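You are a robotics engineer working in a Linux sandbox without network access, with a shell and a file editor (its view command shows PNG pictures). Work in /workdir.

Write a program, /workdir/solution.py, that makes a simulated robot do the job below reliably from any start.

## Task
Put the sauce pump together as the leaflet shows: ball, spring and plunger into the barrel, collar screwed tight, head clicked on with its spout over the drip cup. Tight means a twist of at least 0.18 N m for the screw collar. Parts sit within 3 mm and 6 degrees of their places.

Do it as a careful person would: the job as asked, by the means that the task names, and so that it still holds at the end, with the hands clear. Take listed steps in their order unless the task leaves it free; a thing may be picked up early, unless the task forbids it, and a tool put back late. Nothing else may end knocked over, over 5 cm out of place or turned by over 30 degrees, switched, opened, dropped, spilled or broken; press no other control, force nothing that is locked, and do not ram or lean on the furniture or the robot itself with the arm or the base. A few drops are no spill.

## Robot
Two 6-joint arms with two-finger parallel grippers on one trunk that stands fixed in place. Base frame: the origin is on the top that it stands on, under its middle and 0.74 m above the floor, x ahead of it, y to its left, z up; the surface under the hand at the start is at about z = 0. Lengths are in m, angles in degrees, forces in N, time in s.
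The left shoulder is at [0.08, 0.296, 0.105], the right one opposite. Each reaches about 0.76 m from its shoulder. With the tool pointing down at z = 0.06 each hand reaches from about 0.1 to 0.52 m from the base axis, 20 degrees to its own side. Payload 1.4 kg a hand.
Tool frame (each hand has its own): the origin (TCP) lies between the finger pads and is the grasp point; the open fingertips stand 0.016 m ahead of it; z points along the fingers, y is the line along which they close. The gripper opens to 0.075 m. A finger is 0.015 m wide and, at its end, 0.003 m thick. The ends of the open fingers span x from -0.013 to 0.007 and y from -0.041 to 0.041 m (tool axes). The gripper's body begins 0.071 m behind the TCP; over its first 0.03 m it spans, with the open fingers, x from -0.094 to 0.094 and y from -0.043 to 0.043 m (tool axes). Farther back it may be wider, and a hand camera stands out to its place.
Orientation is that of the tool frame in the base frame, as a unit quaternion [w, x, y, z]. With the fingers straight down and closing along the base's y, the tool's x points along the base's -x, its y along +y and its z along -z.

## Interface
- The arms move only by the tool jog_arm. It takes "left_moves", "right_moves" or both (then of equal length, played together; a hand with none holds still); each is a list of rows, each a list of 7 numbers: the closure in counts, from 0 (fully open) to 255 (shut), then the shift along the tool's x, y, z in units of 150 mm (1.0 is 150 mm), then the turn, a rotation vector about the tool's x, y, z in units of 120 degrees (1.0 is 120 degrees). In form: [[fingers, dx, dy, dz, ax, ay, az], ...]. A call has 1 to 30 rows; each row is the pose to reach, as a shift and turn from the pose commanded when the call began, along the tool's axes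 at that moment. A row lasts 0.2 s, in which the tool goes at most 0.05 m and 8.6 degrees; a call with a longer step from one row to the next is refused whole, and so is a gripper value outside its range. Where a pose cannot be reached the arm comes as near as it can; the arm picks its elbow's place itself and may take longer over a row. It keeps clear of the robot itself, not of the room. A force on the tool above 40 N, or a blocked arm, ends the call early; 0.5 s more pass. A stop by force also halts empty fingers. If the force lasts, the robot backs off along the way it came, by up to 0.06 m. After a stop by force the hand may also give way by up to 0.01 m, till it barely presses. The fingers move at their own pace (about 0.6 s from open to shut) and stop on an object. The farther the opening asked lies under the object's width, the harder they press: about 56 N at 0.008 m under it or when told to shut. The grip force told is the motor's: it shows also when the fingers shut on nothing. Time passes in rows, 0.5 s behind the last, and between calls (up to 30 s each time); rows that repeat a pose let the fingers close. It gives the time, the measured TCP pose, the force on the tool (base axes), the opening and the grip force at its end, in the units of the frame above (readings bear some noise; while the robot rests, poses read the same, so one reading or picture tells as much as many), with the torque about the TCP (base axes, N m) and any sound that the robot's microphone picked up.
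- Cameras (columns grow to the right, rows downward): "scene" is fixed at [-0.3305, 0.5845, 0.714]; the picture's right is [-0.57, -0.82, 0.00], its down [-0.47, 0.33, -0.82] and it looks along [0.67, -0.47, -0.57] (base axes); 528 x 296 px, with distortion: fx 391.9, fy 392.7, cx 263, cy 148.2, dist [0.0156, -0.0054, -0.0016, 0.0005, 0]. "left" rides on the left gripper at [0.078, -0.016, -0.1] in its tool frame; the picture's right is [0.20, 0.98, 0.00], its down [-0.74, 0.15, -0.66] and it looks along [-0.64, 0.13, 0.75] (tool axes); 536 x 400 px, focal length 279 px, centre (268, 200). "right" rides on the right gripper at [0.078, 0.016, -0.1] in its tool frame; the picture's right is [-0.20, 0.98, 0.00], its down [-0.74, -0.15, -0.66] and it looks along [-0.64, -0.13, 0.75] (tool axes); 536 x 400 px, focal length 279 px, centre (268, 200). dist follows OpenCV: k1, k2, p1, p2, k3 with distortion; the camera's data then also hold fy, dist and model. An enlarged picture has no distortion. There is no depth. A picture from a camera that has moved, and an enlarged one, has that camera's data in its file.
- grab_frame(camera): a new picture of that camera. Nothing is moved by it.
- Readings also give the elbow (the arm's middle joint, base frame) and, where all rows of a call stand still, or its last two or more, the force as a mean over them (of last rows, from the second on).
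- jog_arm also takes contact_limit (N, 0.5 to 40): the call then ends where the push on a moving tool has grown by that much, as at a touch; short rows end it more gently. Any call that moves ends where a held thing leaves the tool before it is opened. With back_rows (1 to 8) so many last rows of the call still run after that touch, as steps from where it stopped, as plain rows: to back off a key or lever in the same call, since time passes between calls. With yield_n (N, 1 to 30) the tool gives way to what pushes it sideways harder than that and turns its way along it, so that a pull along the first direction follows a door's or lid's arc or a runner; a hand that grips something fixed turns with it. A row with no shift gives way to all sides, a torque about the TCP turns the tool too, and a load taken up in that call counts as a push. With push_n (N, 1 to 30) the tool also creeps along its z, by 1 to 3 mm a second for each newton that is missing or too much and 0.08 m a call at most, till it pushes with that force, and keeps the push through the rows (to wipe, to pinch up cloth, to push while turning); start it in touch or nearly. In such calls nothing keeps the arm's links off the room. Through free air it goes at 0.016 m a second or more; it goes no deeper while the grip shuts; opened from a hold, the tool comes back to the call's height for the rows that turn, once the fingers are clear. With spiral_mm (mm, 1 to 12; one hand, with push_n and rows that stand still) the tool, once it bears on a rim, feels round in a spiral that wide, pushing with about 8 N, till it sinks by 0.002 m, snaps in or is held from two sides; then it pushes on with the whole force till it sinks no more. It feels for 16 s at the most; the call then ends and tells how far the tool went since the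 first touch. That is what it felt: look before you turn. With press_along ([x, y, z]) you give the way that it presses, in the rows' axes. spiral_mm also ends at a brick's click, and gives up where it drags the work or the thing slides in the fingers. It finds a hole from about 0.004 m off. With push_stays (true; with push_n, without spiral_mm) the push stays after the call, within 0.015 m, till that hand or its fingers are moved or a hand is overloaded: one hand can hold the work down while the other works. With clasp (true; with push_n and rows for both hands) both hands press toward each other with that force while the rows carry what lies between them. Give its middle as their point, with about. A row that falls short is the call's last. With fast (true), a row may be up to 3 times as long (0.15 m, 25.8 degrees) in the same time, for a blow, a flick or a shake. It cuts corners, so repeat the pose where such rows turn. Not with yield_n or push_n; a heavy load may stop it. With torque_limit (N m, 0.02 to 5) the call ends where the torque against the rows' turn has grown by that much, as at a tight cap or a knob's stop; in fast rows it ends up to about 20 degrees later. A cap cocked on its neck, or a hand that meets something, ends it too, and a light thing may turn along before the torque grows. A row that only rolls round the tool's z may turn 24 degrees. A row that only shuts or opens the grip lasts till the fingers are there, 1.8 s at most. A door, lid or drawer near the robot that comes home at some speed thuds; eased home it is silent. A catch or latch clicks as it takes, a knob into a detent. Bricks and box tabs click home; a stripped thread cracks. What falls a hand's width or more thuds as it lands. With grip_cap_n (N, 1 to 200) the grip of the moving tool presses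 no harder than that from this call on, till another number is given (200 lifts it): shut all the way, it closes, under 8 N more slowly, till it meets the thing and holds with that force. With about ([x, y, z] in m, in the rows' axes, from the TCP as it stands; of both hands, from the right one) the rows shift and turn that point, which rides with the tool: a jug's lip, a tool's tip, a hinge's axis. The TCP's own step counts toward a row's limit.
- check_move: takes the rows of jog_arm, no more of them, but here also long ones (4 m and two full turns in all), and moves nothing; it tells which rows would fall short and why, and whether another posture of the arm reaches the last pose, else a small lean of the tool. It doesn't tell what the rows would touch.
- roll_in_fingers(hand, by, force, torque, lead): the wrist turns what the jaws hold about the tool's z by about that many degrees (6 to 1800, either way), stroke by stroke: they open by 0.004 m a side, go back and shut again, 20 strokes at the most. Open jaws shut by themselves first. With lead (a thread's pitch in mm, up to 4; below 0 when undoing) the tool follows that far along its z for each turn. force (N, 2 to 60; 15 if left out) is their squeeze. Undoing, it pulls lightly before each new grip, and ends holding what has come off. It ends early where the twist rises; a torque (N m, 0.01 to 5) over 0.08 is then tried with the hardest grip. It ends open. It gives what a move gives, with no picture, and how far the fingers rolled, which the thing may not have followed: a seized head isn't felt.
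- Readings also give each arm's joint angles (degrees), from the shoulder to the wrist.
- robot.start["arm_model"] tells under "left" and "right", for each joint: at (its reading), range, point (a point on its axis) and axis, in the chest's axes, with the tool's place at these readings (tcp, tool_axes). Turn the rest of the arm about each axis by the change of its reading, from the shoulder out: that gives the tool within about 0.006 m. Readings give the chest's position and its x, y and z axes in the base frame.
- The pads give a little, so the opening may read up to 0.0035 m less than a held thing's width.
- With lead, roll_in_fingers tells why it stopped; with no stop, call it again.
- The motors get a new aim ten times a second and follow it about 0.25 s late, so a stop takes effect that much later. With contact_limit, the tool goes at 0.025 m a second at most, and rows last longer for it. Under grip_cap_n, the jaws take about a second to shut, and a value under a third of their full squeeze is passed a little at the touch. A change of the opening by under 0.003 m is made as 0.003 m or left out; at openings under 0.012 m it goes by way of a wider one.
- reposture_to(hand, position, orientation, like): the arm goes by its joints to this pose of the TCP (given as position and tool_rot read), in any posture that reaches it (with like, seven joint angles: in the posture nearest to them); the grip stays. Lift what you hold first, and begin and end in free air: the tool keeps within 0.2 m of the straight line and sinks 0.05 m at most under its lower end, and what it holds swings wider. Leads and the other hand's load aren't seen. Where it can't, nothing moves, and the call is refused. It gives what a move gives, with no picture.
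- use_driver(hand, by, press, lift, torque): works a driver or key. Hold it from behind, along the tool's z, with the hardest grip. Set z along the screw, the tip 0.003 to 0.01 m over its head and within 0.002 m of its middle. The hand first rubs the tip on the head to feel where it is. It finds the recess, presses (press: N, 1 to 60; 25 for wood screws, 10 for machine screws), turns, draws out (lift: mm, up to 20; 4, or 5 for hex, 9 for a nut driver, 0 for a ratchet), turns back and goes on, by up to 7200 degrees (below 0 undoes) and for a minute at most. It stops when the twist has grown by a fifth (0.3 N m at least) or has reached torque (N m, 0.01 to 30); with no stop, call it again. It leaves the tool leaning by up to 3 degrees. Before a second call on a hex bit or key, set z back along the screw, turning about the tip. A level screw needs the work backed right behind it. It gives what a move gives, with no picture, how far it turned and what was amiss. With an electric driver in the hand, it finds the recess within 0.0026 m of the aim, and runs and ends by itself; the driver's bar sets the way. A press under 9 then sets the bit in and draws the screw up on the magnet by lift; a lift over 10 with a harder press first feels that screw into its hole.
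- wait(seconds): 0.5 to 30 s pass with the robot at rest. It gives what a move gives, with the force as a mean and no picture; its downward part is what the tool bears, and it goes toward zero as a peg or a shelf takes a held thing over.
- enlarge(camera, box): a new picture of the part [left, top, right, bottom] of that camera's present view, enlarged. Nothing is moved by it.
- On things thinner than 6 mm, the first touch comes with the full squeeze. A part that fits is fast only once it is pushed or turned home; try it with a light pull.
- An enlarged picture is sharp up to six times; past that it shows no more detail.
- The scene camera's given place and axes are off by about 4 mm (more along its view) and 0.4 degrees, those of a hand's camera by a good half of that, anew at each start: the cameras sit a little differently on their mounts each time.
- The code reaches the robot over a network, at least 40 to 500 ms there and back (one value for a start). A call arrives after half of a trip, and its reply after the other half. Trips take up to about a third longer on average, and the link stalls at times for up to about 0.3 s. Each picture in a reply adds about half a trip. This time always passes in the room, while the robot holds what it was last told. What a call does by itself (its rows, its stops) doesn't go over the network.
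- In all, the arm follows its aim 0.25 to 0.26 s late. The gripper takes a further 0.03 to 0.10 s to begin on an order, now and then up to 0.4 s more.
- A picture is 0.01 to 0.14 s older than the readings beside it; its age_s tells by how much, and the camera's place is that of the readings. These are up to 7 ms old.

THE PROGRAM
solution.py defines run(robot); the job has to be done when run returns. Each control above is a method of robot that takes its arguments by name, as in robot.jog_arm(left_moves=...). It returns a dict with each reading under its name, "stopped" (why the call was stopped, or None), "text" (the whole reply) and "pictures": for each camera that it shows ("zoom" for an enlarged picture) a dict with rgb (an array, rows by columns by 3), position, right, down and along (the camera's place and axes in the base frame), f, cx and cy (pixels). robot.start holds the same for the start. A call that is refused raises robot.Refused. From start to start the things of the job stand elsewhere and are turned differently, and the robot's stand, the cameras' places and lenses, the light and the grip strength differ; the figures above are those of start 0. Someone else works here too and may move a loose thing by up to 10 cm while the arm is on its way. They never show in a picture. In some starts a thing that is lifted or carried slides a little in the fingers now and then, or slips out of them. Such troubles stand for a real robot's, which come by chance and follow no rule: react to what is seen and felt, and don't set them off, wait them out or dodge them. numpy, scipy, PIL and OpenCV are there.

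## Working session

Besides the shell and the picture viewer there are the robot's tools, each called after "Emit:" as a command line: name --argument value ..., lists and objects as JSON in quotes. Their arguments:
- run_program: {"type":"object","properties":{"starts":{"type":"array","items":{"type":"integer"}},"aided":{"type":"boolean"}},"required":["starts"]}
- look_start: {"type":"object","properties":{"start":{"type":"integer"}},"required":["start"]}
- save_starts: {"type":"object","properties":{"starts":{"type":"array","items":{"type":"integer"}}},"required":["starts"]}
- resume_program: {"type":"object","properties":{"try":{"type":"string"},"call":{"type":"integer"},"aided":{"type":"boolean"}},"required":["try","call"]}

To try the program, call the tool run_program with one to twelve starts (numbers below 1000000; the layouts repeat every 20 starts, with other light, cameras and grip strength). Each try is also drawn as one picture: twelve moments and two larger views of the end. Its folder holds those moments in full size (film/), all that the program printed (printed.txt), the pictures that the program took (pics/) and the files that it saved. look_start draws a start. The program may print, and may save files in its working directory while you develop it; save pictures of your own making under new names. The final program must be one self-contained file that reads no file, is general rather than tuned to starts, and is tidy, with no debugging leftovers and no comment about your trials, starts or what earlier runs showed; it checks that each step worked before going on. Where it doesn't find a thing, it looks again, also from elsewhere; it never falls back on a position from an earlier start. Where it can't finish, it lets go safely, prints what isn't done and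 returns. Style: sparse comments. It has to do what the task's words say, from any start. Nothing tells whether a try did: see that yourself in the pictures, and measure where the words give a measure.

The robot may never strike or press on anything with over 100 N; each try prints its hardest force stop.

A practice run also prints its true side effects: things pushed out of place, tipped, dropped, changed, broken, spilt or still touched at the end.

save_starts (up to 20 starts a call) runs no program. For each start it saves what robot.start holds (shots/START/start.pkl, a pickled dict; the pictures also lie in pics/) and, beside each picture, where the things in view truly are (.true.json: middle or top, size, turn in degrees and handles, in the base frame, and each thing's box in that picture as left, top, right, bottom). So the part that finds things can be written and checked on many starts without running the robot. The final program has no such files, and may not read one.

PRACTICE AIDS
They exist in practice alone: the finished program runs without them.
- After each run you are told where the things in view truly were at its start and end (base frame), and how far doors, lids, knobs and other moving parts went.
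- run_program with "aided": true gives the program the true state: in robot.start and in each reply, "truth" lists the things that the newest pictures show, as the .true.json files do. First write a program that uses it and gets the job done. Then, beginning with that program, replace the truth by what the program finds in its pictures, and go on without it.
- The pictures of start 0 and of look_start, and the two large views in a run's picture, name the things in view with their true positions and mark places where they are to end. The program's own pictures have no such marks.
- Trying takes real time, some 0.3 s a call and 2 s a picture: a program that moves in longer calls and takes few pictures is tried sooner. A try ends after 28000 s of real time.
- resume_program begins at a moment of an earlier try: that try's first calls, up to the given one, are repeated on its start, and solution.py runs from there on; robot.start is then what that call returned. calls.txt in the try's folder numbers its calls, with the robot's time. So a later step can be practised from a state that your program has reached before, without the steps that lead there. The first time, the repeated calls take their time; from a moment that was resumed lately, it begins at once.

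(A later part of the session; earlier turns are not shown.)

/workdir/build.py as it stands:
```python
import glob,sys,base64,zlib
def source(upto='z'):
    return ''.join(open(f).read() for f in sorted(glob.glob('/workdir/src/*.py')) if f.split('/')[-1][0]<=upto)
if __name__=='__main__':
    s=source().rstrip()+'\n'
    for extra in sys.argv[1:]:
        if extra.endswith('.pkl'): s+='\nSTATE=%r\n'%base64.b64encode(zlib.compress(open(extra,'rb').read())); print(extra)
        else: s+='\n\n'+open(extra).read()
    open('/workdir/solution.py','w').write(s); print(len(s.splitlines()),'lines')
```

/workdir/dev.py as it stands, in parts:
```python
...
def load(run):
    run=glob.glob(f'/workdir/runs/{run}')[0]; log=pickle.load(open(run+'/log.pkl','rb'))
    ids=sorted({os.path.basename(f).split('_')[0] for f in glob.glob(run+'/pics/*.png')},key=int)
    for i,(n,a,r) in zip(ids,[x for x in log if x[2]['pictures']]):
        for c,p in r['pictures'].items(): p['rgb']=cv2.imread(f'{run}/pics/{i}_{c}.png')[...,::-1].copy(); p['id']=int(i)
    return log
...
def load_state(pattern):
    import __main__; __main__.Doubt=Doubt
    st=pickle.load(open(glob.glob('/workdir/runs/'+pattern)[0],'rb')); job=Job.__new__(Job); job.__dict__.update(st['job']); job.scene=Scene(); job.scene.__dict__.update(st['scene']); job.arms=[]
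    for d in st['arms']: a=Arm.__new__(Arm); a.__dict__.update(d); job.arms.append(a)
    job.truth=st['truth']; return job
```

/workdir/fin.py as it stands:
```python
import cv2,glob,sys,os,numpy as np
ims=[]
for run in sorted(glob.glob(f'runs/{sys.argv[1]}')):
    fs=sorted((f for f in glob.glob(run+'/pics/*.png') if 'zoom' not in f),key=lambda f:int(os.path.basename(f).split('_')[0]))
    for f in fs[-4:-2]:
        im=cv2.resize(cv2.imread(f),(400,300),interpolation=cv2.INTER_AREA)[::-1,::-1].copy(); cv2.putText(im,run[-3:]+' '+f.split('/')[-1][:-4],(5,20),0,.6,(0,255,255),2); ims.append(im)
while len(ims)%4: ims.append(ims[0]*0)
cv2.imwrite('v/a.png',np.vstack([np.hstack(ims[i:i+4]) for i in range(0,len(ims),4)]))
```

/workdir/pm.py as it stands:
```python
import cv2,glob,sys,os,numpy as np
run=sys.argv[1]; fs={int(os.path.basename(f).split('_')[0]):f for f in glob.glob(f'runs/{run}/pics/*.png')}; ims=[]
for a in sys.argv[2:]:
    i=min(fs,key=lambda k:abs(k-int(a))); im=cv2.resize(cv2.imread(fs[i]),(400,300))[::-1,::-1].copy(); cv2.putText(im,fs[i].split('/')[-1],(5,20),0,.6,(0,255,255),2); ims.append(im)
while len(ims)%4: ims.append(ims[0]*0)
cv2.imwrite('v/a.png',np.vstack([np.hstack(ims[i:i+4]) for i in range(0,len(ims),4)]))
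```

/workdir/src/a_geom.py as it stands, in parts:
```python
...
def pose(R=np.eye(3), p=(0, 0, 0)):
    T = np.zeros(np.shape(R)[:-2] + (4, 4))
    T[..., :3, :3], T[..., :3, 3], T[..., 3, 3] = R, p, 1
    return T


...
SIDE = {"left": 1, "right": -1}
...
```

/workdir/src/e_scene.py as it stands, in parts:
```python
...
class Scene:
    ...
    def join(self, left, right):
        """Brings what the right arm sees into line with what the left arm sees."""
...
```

View /workdir/v/a.png

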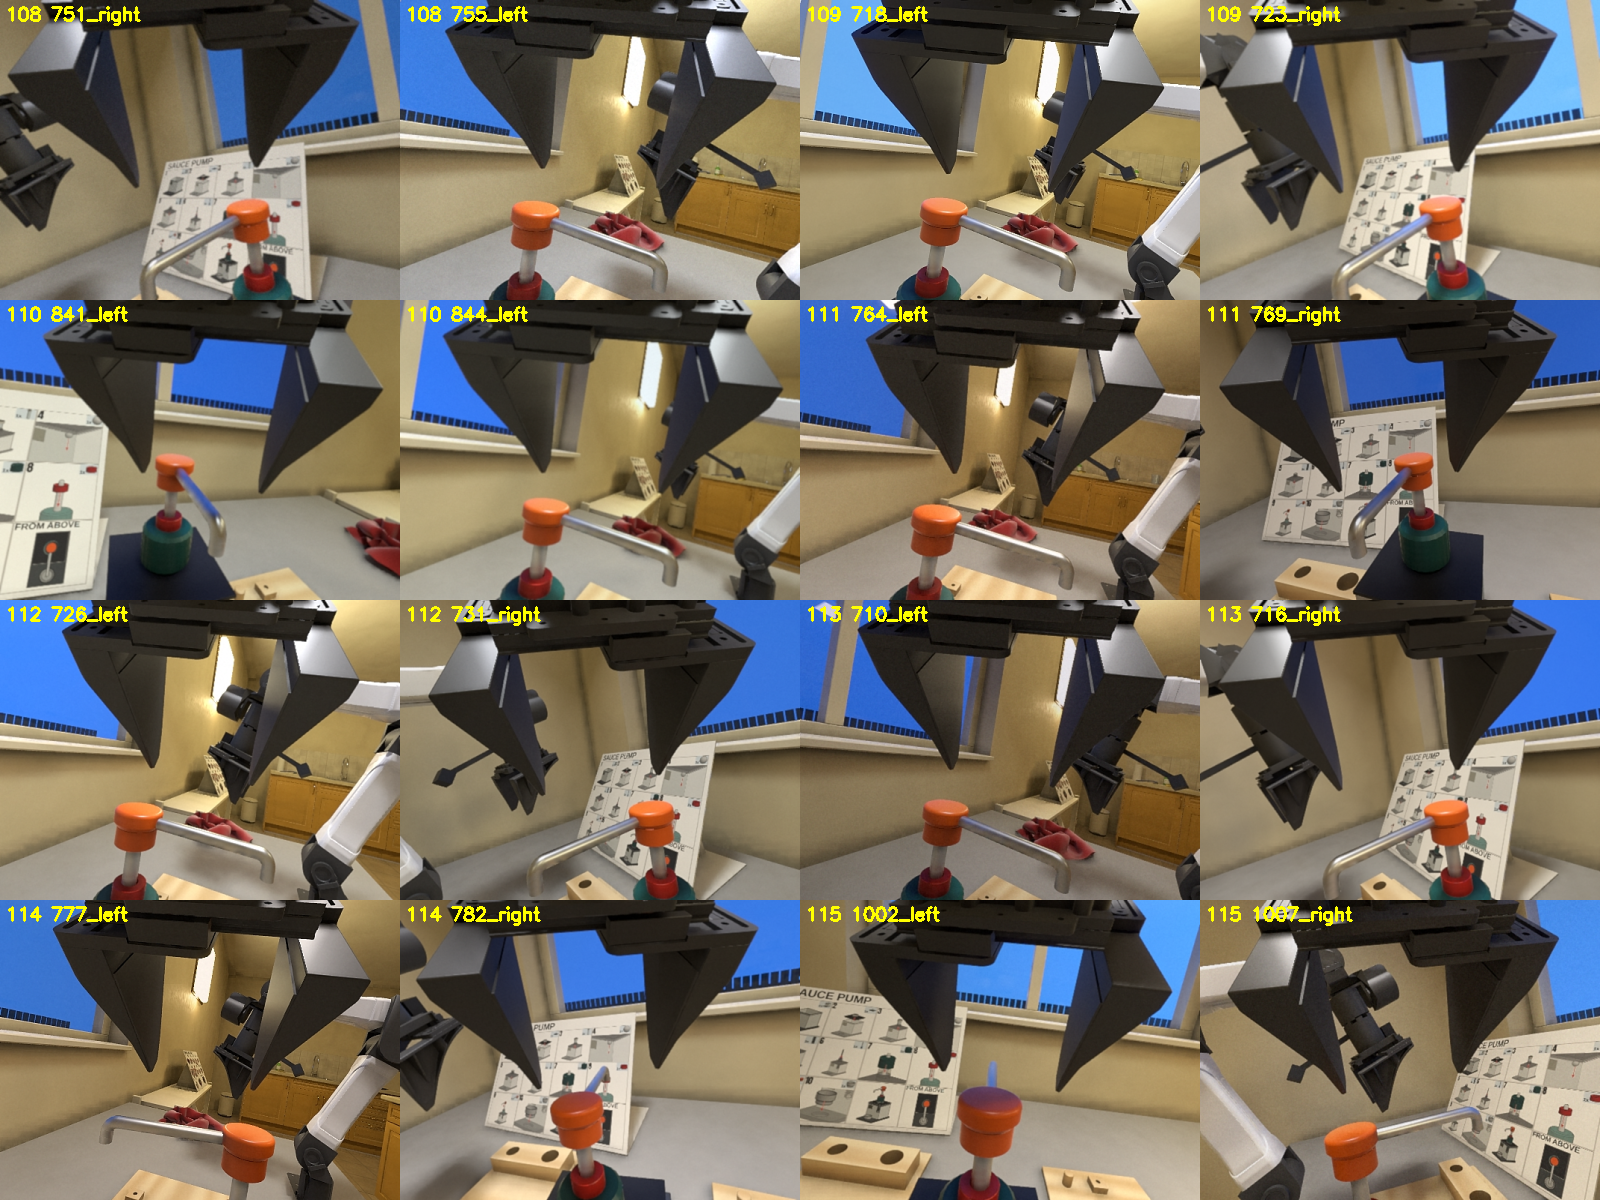

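Emit:
run_program --starts '[116,117,118,119,120,121,122,123]'

```text
start 116: the program ran to its end; ended at 1434 s after 738 calls; force stops 0; side effects: none; picture: runs/034_start116/film.png
truly, at the start (base frame, m): sauce pump jar middle [0.276, 0.095, 0.054], turned -91.0 degrees; square pump lid middle [0.21, 0.269, 0.026], turned -133.0 degrees; pump barrel middle [0.371, 0.186, 0.062], turned 111.0 degrees; valve ball middle [0.345, -0.09, 0.027], turned -90.0 degrees; pump spring middle [0.294, -0.188, 0.03], turned 77.0 degrees; pump plunger middle [0.317, 0.34, 0.078], turned -89.0 degrees; portion ring middle [0.37, -0.146, 0.015], turned -116.0 degrees; drip cup middle [0.193, -0.05, 0.024], turned -90.0 degrees; screw collar middle [0.273, -0.033, 0.027], turned -175.0 degrees; spout head middle [0.24, -0.135, 0.022], turned -90.0 degrees; left pump board middle [0.258, 0.296, 0.02], turned -89.0 degrees; sauce pump leaflet middle [0.531, 0.396, 0.133], turned -84.0 degrees; napkin middle [0.349, -0.479, 0.021], its own corners [[0.47, -0.465, 0.001], [0.412, -0.546, 0.001], [0.216, -0.497, 0.001], [0.371, -0.385, 0.015]], 26% lying open; right pump board middle [0.265, -0.09, 0.016], turned -90.0 degrees
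truly, at the end (base frame, m): sauce pump jar middle [0.276, 0.095, 0.054], turned -91.0 degrees; square pump lid middle [0.314, 0.094, 0.117], turned 178.0 degrees; pump barrel middle [0.314, 0.094, 0.088], turned 138.0 degrees; pump spring middle [0.313, 0.094, 0.07], turned 102.0 degrees; pump plunger middle [0.313, 0.094, 0.157], turned -136.0 degrees; portion ring middle [0.313, 0.094, 0.161], turned -102.0 degrees; drip cup middle [0.211, 0.096, 0.021], turned -59.0 degrees; screw collar middle [0.314, 0.094, 0.137], turned 173.0 degrees; spout head middle [0.268, 0.094, 0.211], turned -91.0 degrees; left pump board middle [0.258, 0.297, 0.02], turned -88.0 degrees; napkin middle [0.349, -0.479, 0.021], its own corners [[0.47, -0.465, 0.001], [0.412, -0.546, 0.001], [0.216, -0.497, 0.001], [0.371, -0.385, 0.015]], 26% lying open; sauce pump leaflet middle [0.531, 0.396, 0.133], turned -84.0 degrees; right pump board middle [0.265, -0.09, 0.016], turned -90.0 degrees
Setback: the fingers do not get round the spring
Setback: the left arm fell short: stopped in row 9 (left hand): the held thing left the tool; the commanded pose is now the measured one
The pump is together.

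start 117: the program ran to its end; ended at 1310 s after 655 calls; force stops 0; side effects: none; picture: runs/034_start117/film.png
truly, at the start (base frame, m): sauce pump jar middle [0.236, 0.044, 0.054], turned -94.0 degrees; square pump lid middle [0.207, 0.215, 0.026], turned 97.0 degrees; pump barrel middle [0.327, 0.195, 0.071], turned -92.0 degrees; pump spring middle [0.425, -0.045, 0.011], turned 94.0 degrees; pump plunger middle [0.329, 0.279, 0.078], turned -92.0 degrees; portion ring middle [0.393, -0.222, 0.006], turned -33.0 degrees; drip cup middle [0.166, -0.115, 0.024], turned -169.0 degrees; screw collar middle [0.289, -0.096, 0.027], turned -98.0 degrees; spout head middle [0.24, -0.185, 0.022], turned -90.0 degrees; sauce pump leaflet middle [0.512, 0.333, 0.133], turned -87.0 degrees; left pump board middle [0.268, 0.239, 0.02], turned -92.0 degrees; right pump board middle [0.265, -0.14, 0.016], turned -90.0 degrees; napkin middle [0.349, -0.529, 0.021], its own corners [[0.47, -0.515, 0.001], [0.412, -0.596, 0.001], [0.216, -0.547, 0.001], [0.371, -0.435, 0.015]], 26% lying open
truly, at the end (base frame, m): sauce pump jar middle [0.236, 0.044, 0.054], turned -94.0 degrees; square pump lid middle [0.274, 0.041, 0.117], turned 86.0 degrees; pump barrel middle [0.274, 0.042, 0.088], turned -125.0 degrees; valve ball middle [0.274, 0.042, 0.042], turned -63.0 degrees; pump spring middle [0.273, 0.042, 0.07], turned 161.0 degrees; portion ring middle [0.273, 0.042, 0.161], turned 20.0 degrees; drip cup middle [0.172, 0.05, 0.021], turned -126.0 degrees; screw collar middle [0.274, 0.041, 0.137], turned -95.0 degrees; spout head middle [0.227, 0.046, 0.211], turned -96.0 degrees; left pump board middle [0.268, 0.239, 0.02], turned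 -92.0 degrees; right pump board middle [0.265, -0.14, 0.016], turned -90.0 degrees; sauce pump leaflet middle [0.512, 0.333, 0.133], turned -87.0 degrees; napkin middle [0.349, -0.529, 0.021], its own corners [[0.47, -0.515, 0.001], [0.412, -0.596, 0.001], [0.216, -0.547, 0.001], [0.371, -0.435, 0.015]], 26% lying open
The pump is together.

start 118: the program ran to its end; ended at 1276 s after 673 calls; force stops 0; side effects: none; picture: runs/034_start118/film.png
truly, at the start (base frame, m): sauce pump jar middle [0.25, 0.14, 0.054], turned -83.0 degrees; square pump lid middle [0.188, 0.345, 0.026], turned 171.0 degrees; pump barrel middle [0.326, 0.299, 0.071], turned -90.0 degrees; pump plunger middle [0.325, 0.383, 0.078], turned -90.0 degrees; portion ring middle [0.366, -0.138, 0.006], turned -120.0 degrees; drip cup middle [0.19, 0.009, 0.024], turned 6.0 degrees; screw collar middle [0.27, 0.002, 0.027], turned -90.0 degrees; spout head middle [0.24, -0.085, 0.022], turned -90.0 degrees; left pump board middle [0.266, 0.341, 0.02], turned -90.0 degrees; napkin middle [0.349, -0.429, 0.021], its own corners [[0.47, -0.415, 0.001], [0.412, -0.496, 0.001], [0.216, -0.447, 0.001], [0.371, -0.335, 0.015]], 26% lying open; sauce pump leaflet middle [0.501, 0.443, 0.133], turned -88.0 degrees; right pump board middle [0.265, -0.04, 0.016], turned -90.0 degrees
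truly, at the end (base frame, m): sauce pump jar middle [0.25, 0.14, 0.054], turned -83.0 degrees; square pump lid middle [0.287, 0.145, 0.117], turned 97.0 degrees; pump barrel middle [0.287, 0.146, 0.088], turned -131.0 degrees; valve ball middle [0.287, 0.146, 0.042], turned -83.0 degrees; pump spring middle [0.287, 0.145, 0.07], turned -145.0 degrees; pump plunger middle [0.287, 0.146, 0.157], turned -144.0 degrees; portion ring middle [0.287, 0.146, 0.161], turned -81.0 degrees; drip cup middle [0.187, 0.132, 0.021], turned 60.0 degrees; screw collar middle [0.287, 0.145, 0.137], turned -82.0 degrees; spout head middle [0.243, 0.14, 0.212], turned -82.0 degrees; left pump board middle [0.266, 0.341, 0.02], turned -90.0 degrees; napkin middle [0.349, -0.429, 0.021], its own corners [[0.47, -0.415, 0.001], [0.412, -0.496, 0.001], [0.216, -0.447, 0.001], [0.371, -0.335, 0.015]], 26% lying open; sauce pump leaflet middle [0.501, 0.443, 0.133], turned -88.0 degrees; right pump board middle [0.265, -0.04, 0.016], turned -90.0 degrees
The pump is together.

start 119: the program ran to its end; ended at 1445 s after 757 calls; force stops 0; side effects: none; picture: runs/034_start119/film.png
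truly, at the start (base frame, m): sauce pump jar middle [0.263, 0.068, 0.054], turned -92.0 degrees; square pump lid middle [0.222, 0.262, 0.026], turned 92.0 degrees; pump barrel middle [0.364, 0.256, 0.069], turned -158.0 degrees; pump spring middle [0.352, -0.042, 0.03], turned -111.0 degrees; pump plunger middle [0.311, 0.305, 0.078], turned -72.0 degrees; portion ring middle [0.307, -0.233, 0.012], turned -90.0 degrees; drip cup middle [0.139, -0.055, 0.021], turned -88.0 degrees; screw collar middle [0.27, -0.098, 0.027], turned -90.0 degrees; spout head middle [0.24, -0.185, 0.022], turned -90.0 degrees; sauce pump leaflet middle [0.518, 0.281, 0.133], turned -94.0 degrees; left pump board middle [0.257, 0.256, 0.02], turned -83.0 degrees; right pump board middle [0.265, -0.14, 0.016], turned -90.0 degrees; napkin middle [0.349, -0.529, 0.021], its own corners [[0.47, -0.515, 0.001], [0.412, -0.596, 0.001], [0.216, -0.547, 0.001], [0.371, -0.435, 0.015]], 26% lying open
truly, at the end (base frame, m): sauce pump jar middle [0.263, 0.068, 0.054], turned -92.0 degrees; square pump lid middle [0.301, 0.066, 0.117], turned -3.0 degrees; pump barrel middle [0.301, 0.066, 0.088], turned 154.0 degrees; pump spring middle [0.3, 0.067, 0.07], turned -101.0 degrees; pump plunger middle [0.3, 0.066, 0.157], turned -128.0 degrees; portion ring middle [0.3, 0.067, 0.161], turned 19.0 degrees; drip cup middle [0.199, 0.069, 0.021], turned -26.0 degrees; screw collar middle [0.301, 0.066, 0.137], turned -76.0 degrees; spout head middle [0.254, 0.068, 0.211], turned -93.0 degrees; left pump board middle [0.257, 0.256, 0.02], turned -83.0 degrees; right pump board middle [0.265, -0.14, 0.016], turned -90.0 degrees; sauce pump leaflet middle [0.518, 0.281, 0.133], turned -94.0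 degrees; napkin middle [0.349, -0.529, 0.021], its own corners [[0.47, -0.515, 0.001], [0.412, -0.596, 0.001], [0.216, -0.547, 0.001], [0.371, -0.435, 0.015]], 26% lying open
Setback: the fingers do not get round the ball
Setback: the collar is not where it was
Setback: the fingers do not get round the head
The pump is together.

start 120: the program ran to its end; ended at 1453 s after 784 calls; force stops 0; side effects: none; picture: runs/034_start120/film.png
truly, at the start (base frame, m): sauce pump jar middle [0.219, 0.043, 0.054], turned -82.0 degrees; square pump lid middle [0.259, 0.253, 0.026], turned -89.0 degrees; pump barrel middle [0.416, 0.245, 0.069], turned -85.0 degrees; valve ball middle [0.395, -0.14, 0.027], turned -90.0 degrees; pump spring middle [0.428, -0.012, 0.011], turned -10.0 degrees; pump plunger middle [0.366, 0.298, 0.078], turned -89.0 degrees; portion ring middle [0.413, -0.224, 0.015], turned -140.0 degrees; drip cup middle [0.243, -0.1, 0.024], turned -90.0 degrees; screw collar middle [0.32, -0.098, 0.027], turned -90.0 degrees; left pump board middle [0.307, 0.254, 0.02], turned -89.0 degrees; sauce pump leaflet middle [0.567, 0.309, 0.133], turned -88.0 degrees; right pump board middle [0.315, -0.14, 0.016], turned -90.0 degrees; napkin middle [0.399, -0.529, 0.021], its own corners [[0.52, -0.515, 0.001], [0.462, -0.596, 0.001], [0.266, -0.547, 0.001], [0.421, -0.435, 0.015]], 26% lying open
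truly, at the end (base frame, m): sauce pump jar middle [0.219, 0.043, 0.054], turned -82.0 degrees; square pump lid middle [0.257, 0.048, 0.117], turned -82.0 degrees; pump barrel middle [0.258, 0.048, 0.088], turned -117.0 degrees; valve ball middle [0.258, 0.048, 0.042], turned -70.0 degrees; pump spring middle [0.257, 0.048, 0.07], turned 161.0 degrees; portion ring middle [0.257, 0.048, 0.161], turned -100.0 degrees; drip cup middle [0.156, 0.034, 0.021], turned -90.0 degrees; screw collar middle [0.257, 0.048, 0.137], turned -82.0 degrees; spout head middle [0.213, 0.042, 0.212], turned -82.0 degrees; left pump board middle [0.307, 0.254, 0.02], turned -89.0 degrees; right pump board middle [0.315, -0.14, 0.016], turned -90.0 degrees; napkin middle [0.399, -0.529, 0.021], its own corners [[0.52, -0.515, 0.001], [0.462, -0.596, 0.001], [0.266, -0.547, 0.001], [0.421, -0.435, 0.015]], 26% lying open; sauce pump leaflet middle [0.567, 0.309, 0.133], turned -88.0 degrees
Setback: the right arm fell short: stopped in row 11 (right hand): the held thing left the tool; the commanded pose is now the measured one
The pump is together.

start 121: the program ran to its end; ended at 1359 s after 687 calls; force stops 0; side effects: none; picture: runs/034_start121/film.png
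truly, at the start (base frame, m): sauce pump jar middle [0.28, -0.059, 0.054], turned -97.0 degrees; square pump lid middle [0.195, 0.163, 0.026], turned -9.0 degrees; pump barrel middle [0.41, 0.295, 0.017], turned -171.0 degrees; valve ball middle [0.395, -0.25, 0.027], turned -95.0 degrees; pump spring middle [0.462, -0.239, 0.011], turned 80.0 degrees; pump plunger middle [0.36, 0.182, 0.078], turned -89.0 degrees; portion ring middle [0.422, -0.337, 0.012], turned 6.0 degrees; drip cup middle [0.197, -0.185, 0.022], turned -175.0 degrees; screw collar middle [0.312, -0.22, 0.027], turned 90.0 degrees; spout head middle [0.287, -0.286, 0.022], turned -95.0 degrees; right pump board middle [0.315, -0.243, 0.016], turned -95.0 degrees; left pump board middle [0.3, 0.139, 0.02], turned -89.0 degrees; sauce pump leaflet middle [0.585, 0.181, 0.133], turned -93.0 degrees; napkin middle [0.399, -0.629, 0.021], its own corners [[0.52, -0.615, 0.001], [0.462, -0.696, 0.001], [0.266, -0.647, 0.001], [0.421, -0.535, 0.015]], 26% lying open
truly, at the end (base frame, m): sauce pump jar middle [0.28, -0.059, 0.054], turned -97.0 degrees; square pump lid middle [0.318, -0.064, 0.117], turned -8.0 degrees; pump barrel middle [0.318, -0.063, 0.088], turned 125.0 degrees; valve ball middle [0.318, -0.063, 0.042], turned -122.0 degrees; pump spring middle [0.319, -0.063, 0.07], turned -173.0 degrees; drip cup middle [0.217, -0.052, 0.021], turned -122.0 degrees; screw collar middle [0.318, -0.064, 0.137], turned 100.0 degrees; right pump board middle [0.315, -0.243, 0.016], turned -95.0 degrees; left pump board middle [0.3, 0.139, 0.02], turned -89.0 degrees; sauce pump leaflet middle [0.585, 0.181, 0.133], turned -93.0 degrees; napkin middle [0.399, -0.629, 0.021], its own corners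 [[0.52, -0.615, 0.001], [0.462, -0.696, 0.001], [0.266, -0.647, 0.001], [0.421, -0.535, 0.015]], 26% lying open
Setback: the cup is not where it was
The pump is together.

start 122: the program ran to its end; ended at 1101 s after 683 calls; force stops 0; side effects: none; picture: runs/034_start122/film.png
truly, at the start (base frame, m): sauce pump jar middle [0.285, 0.071, 0.054], turned -90.0 degrees; square pump lid middle [0.222, 0.23, 0.026], turned -40.0 degrees; pump barrel middle [0.423, 0.273, 0.069], turned -81.0 degrees; valve ball middle [0.395, -0.14, 0.027], turned -90.0 degrees; pump spring middle [0.399, -0.177, 0.039], turned 73.0 degrees; pump plunger middle [0.375, 0.282, 0.078], turned -90.0 degrees; portion ring middle [0.217, -0.154, 0.015], turned -81.0 degrees; drip cup middle [0.392, -0.048, 0.022], turned 179.0 degrees; screw collar middle [0.32, -0.098, 0.027], turned -90.0 degrees; spout head middle [0.293, -0.212, 0.016], turned -150.0 degrees; left pump board middle [0.315, 0.24, 0.02], turned -90.0 degrees; right pump board middle [0.315, -0.14, 0.016], turned -90.0 degrees; sauce pump leaflet middle [0.583, 0.328, 0.133], turned -91.0 degrees; napkin middle [0.399, -0.529, 0.021], its own corners [[0.52, -0.515, 0.001], [0.462, -0.596, 0.001], [0.266, -0.547, 0.001], [0.421, -0.435, 0.015]], 26% lying open
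truly, at the end (base frame, m): sauce pump jar middle [0.285, 0.071, 0.054], turned -90.0 degrees; square pump lid middle [0.323, 0.071, 0.117], turned -91.0 degrees; pump barrel middle [0.323, 0.071, 0.088], turned -127.0 degrees; valve ball middle [0.323, 0.071, 0.042], turned -42.0 degrees; pump spring middle [0.323, 0.071, 0.07], turned 89.0 degrees; pump plunger middle [0.323, 0.07, 0.157], turned -136.0 degrees; drip cup middle [0.221, 0.072, 0.021], turned 136.0 degrees; spout head middle [0.279, 0.071, 0.212], turned -91.0 degrees; left pump board middle [0.315, 0.24, 0.02], turned -90.0 degrees; right pump board middle [0.315, -0.14, 0.016], turned -90.0 degrees; napkin middle [0.399, -0.529, 0.021], its own corners [[0.52, -0.515, 0.001], [0.462, -0.596, 0.001], [0.266, -0.547, 0.001], [0.421, -0.435, 0.015]], 26% lying open; sauce pump leaflet middle [0.583, 0.328, 0.133], turned -91.0 degrees
The pump is together.

start 123: the program ran to its end; ended at 1151 s after 719 calls; force stops 0; side effects: none; picture: runs/034_start123/film.png
truly, at the start (base frame, m): sauce pump jar middle [0.28, -0.057, 0.054], turned -97.0 degrees; square pump lid middle [0.221, 0.124, 0.026], turned 150.0 degrees; pump barrel middle [0.375, 0.098, 0.071], turned -90.0 degrees; valve ball middle [0.395, -0.24, 0.027], turned -90.0 degrees; pump spring middle [0.413, -0.107, 0.011], turned 1.0 degrees; pump plunger middle [0.375, 0.182, 0.078], turned -90.0 degrees; portion ring middle [0.433, -0.326, 0.011], turned 116.0 degrees; drip cup middle [0.191, -0.215, 0.021], turned 76.0 degrees; screw collar middle [0.32, -0.198, 0.027], turned -90.0 degrees; spout head middle [0.29, -0.285, 0.022], turned -90.0 degrees; right pump board middle [0.315,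 -0.24, 0.016], turned -90.0 degrees; left pump board middle [0.315, 0.14, 0.02], turned -90.0 degrees; sauce pump leaflet middle [0.596, 0.196, 0.133], turned -91.0 degrees; napkin middle [0.399, -0.629, 0.021], its own corners [[0.52, -0.615, 0.001], [0.462, -0.696, 0.001], [0.266, -0.647, 0.001], [0.421, -0.535, 0.015]], 26% lying open
truly, at the end (base frame, m): sauce pump jar middle [0.28, -0.057, 0.054], turned -97.0 degrees; square pump lid middle [0.317, -0.062, 0.117], turned 173.0 degrees; pump barrel middle [0.318, -0.061, 0.088], turned -96.0 degrees; valve ball middle [0.318, -0.061, 0.042], turned -126.0 degrees; pump spring middle [0.318, -0.061, 0.07], turned 137.0 degrees; portion ring middle [0.317, -0.062, 0.161], turned -173.0 degrees; drip cup middle [0.217, -0.05, 0.021], turned 142.0 degrees; screw collar middle [0.317, -0.062, 0.137], turned -80.0 degrees; spout head middle [0.274, -0.055, 0.212], turned -98.0 degrees; right pump board middle [0.315, -0.24, 0.016], turned -90.0 degrees; left pump board middle [0.315, 0.14, 0.02], turned -90.0 degrees; sauce pump leaflet middle [0.596, 0.196, 0.133], turned -91.0 degrees; napkin middle [0.399, -0.629, 0.021], its own corners [[0.52, -0.615, 0.001], [0.462, -0.696, 0.001], [0.266, -0.647, 0.001], [0.421, -0.535, 0.015]], 26% lying open
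The pump is together.
```

```bash
cd /workdir && python3 fin.py '034_*' && cp v/a.png v/b.png && cat > fin2.py <<'E'
import cv2,glob,sys,os,numpy as np
ims=[]
for run in sys.argv[1:]:
    fs=sorted((f for f in glob.glob(f'runs/{run}/pics/*.png') if 'zoom' not in f),key=lambda f:int(os.path.basename(f).split('_')[0]))
    for f in fs[-2:]:
        im=cv2.imread(f)[::-1,::-1].copy(); cv2.putText(im,run[-3:]+' '+f.split('/')[-1][:-4],(5,20),0,.6,(0,255,255),2); ims.append(im)
cv2.imwrite('v/a.png',np.vstack([np.hstack(ims[i:i+2]) for i in range(0,len(ims),2)]))
E
python3 fin2.py 034_start116 034_start119
```

```text
(no output)
```

View /workdir/v/b.png

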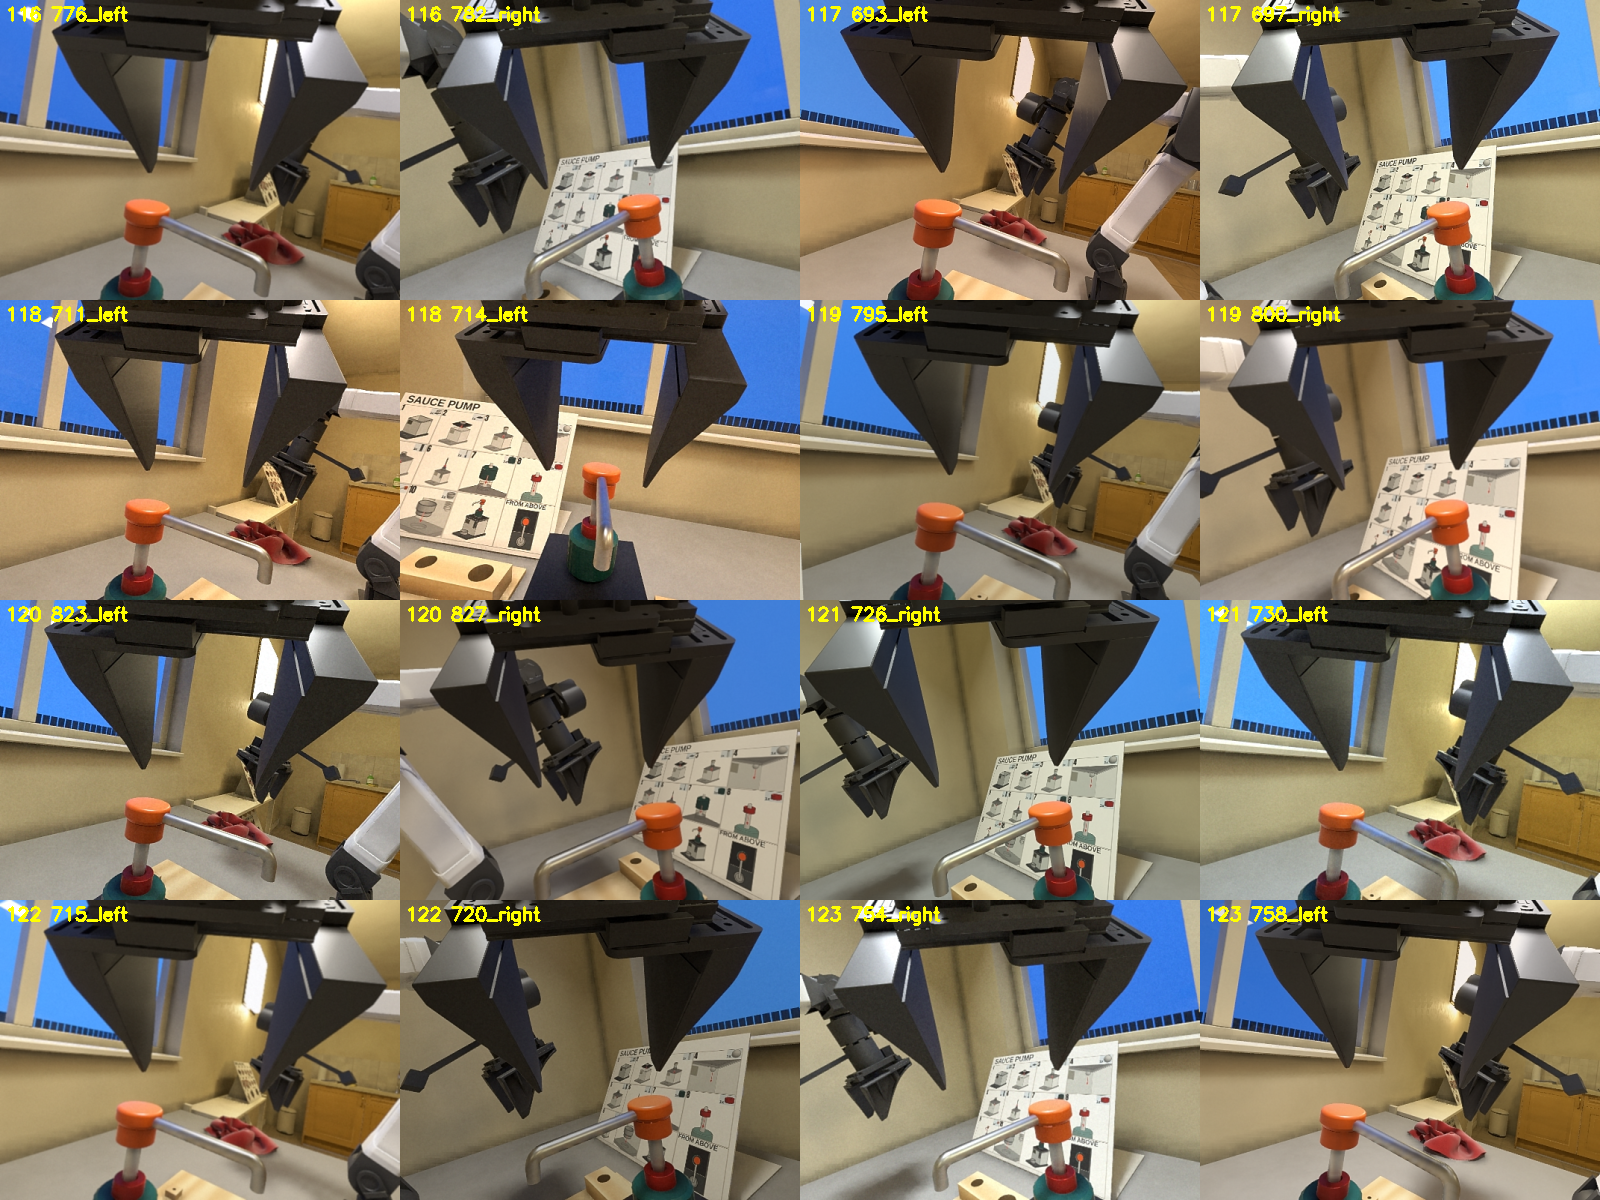

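View /workdir/v/a.png

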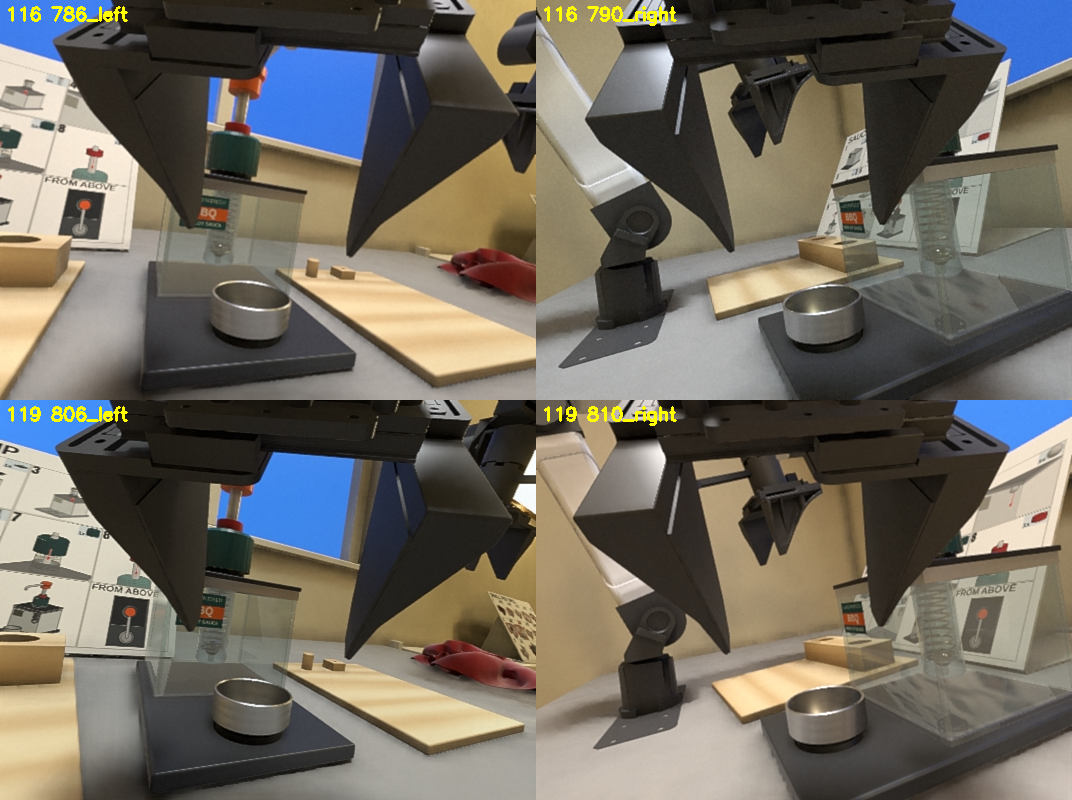

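```bash
cd /workdir && cat > pl.py <<'E'
from dev import *
import json
j=load_state('027_start20/state_0556_head.pkl'); run=sys.argv[1]; lo,hi=map(int,sys.argv[2:4]); out=[]
for f in sorted(glob.glob(f'runs/{run}/pics/*.json'),key=lambda f:int(f.split('/')[-1].split('_')[0])):
    n,c=f.split('/')[-1][:-5].split('_')
    if c not in SIDE or not lo<=int(n)<=hi: continue
    p=json.load(open(f)); C=pose(Rotation.from_matrix(np.c_[p['right'],p['down'],p['along']]).as_matrix(),p['position']); T=C@inv(j.arms[c=='right'].stated_mount)
    out.append('%s%s(%d,%d,%d)'%(n,c[0],*(T[:3,3]*1000).round()))
print(' '.join(out))
E
python3 pl.py 034_start119 50 720; echo; python3 pl.py 033_start115 640 1000
```

```text
053l(371,260,168) 057l(374,253,167) 062r(341,-45,128) 067l(348,-38,131) 072r(351,-132,99) 076r(347,-133,96) 082l(221,257,81) 096l(295,51,166) 098r(211,-45,175) 106l(296,50,152) 108r(210,-45,174) 123l(294,51,183) 125r(210,-45,174) 132l(358,250,181) 146l(294,56,292) 149r(216,12,188) 156l(291,54,277) 159r(216,12,188) 192l(282,62,208) 194r(215,12,186) 200l(335,-160,92) 211r(367,-136,97) 213r(345,-115,91) 216r(350,-133,102) 219r(345,-130,100) 225l(341,-161,87) 238l(295,50,206) 240r(234,-19,233) 247l(294,51,195) 249r(234,-18,232) 257l(292,54,198) 259r(233,-18,232) 269l(266,170,113) 275r(224,19,117) 280r(343,-34,97) 293r(291,72,242) 295l(213,129,217) 302r(290,76,220) 304l(213,129,216) 324l(172,70,150) 329r(257,-30,158) 334l(308,307,163) 347l(292,53,275) 350r(213,8,203) 357l(291,56,261) 360r(213,8,203) 381l(289,65,247) 383r(213,8,202) 389l(261,-114,93) 394r(285,-90,90) 397l(255,-103,98) 401r(213,-123,104) 405l(200,-165,113) 408l(196,-159,92) 421l(291,55,286) 423r(214,1,304) 430l(295,54,269) 432r(214,1,304) 463l(286,62,217) 465r(214,1,303) 613l(277,68,201) 615r(248,-326,200) 620r(300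,-239,65) 633r(296,73,270) 635l(212,134,297) 642r(290,76,252) 644l(212,134,297) 664l(212,134,296) 666r(281,65,231) 672l(269,-208,94) 684r(257,-146,92) 686r(250,-239,83) 689r(241,-171,100) 692r(208,-172,96) 698l(258,-205,93) 710l(289,56,278) 712r(199,-2,326) 719l(292,54,260)

645l(289,-146,71) 657l(217,113,262) 659r(266,-17,329) 666l(213,114,247) 668r(265,-16,329) 686l(208,121,265) 688r(265,-16,329) 694r(205,-60,82) 722r(295,-11,96) 725l(308,-35,83) 727l(274,191,163) 731r(290,42,190) 737l(155,78,241) 741r(215,62,211) 745l(299,166,162) 749r(262,18,148) 752r(188,-386,110) 755r(176,-390,111) 758r(179,-95,94) 761l(158,-42,86) 763l(129,145,92) 766r(176,20,106) 770l(191,383,91) 772l(205,369,86) 775r(415,-399,114) 778r(361,-305,87) 781r(410,-133,96) 783r(363,-97,101) 786l(470,94,86) 788l(444,121,72) 790l(413,420,90) 792l(419,412,85) 795r(444,-463,120) 798r(450,-450,118) 802r(374,-516,115) 805r(371,-531,115) 808r(443,-508,120) 811r(453,-497,119) 814r(215,-387,111) 816r(209,-385,110) 818r(227,-166,91) 820r(194,-144,85) 823l(194,218,102) 827r(125,64,165) 831l(152,415,90) 834l(163,436,83) 837r(399,-361,129) 840r(400,-313,99) 842r(391,-140,95) 844r(347,-102,100) 847l(398,108,89) 849l(376,184,77) 852l(453,399,78) 854l(427,374,75) 858r(416,-495,122) 861r(414,-509,119) 864r(446,-479,112) 867r(446,-493,117) 870r(432,-461,117) 873r(439,-450,121) 876r(256,-22,90) 879l(285,-40,81) 881l(280,188,170) 885r(298,39,159) 888r(372,1,110) 893l(375,-13,99) 897r(371,-71,111) 900r(369,-74,108) 903r(190,-387,113) 905r(183,-391,114) 907r(217,-135,93) 910l(225,-96,85) 912l(117,160,102) 916r(141,10,108) 921l(171,371,89) 923l(174,359,92) 926r(398,-376,126) 929r(379,-294,84) 932r(426,-103,94) 934r(408,-138,97) 937l(398,114,89) 939l(379,191,75) 942l(448,398,80) 944l(418,383,90) 947r(209,-229,86) 950r(211,-227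,87) 955r(193,-218,62) 969r(323,116,53) 971l(270,222,123) 978r(316,120,47) 980l(270,222,123) 994l(269,221,122) 996r(333,111,57)
```

```bash
cd /workdir && python3 pm.py 033_start115 694 752 755 758 761 766 814 818 820 876 903 907 910 947 950 955 && cp v/a.png v/b.png && python3 pm.py 034_start119 200 201 211 213 216 219 225 226 672 673 684 686 689 692 698 699
```

```text
(no output)
```

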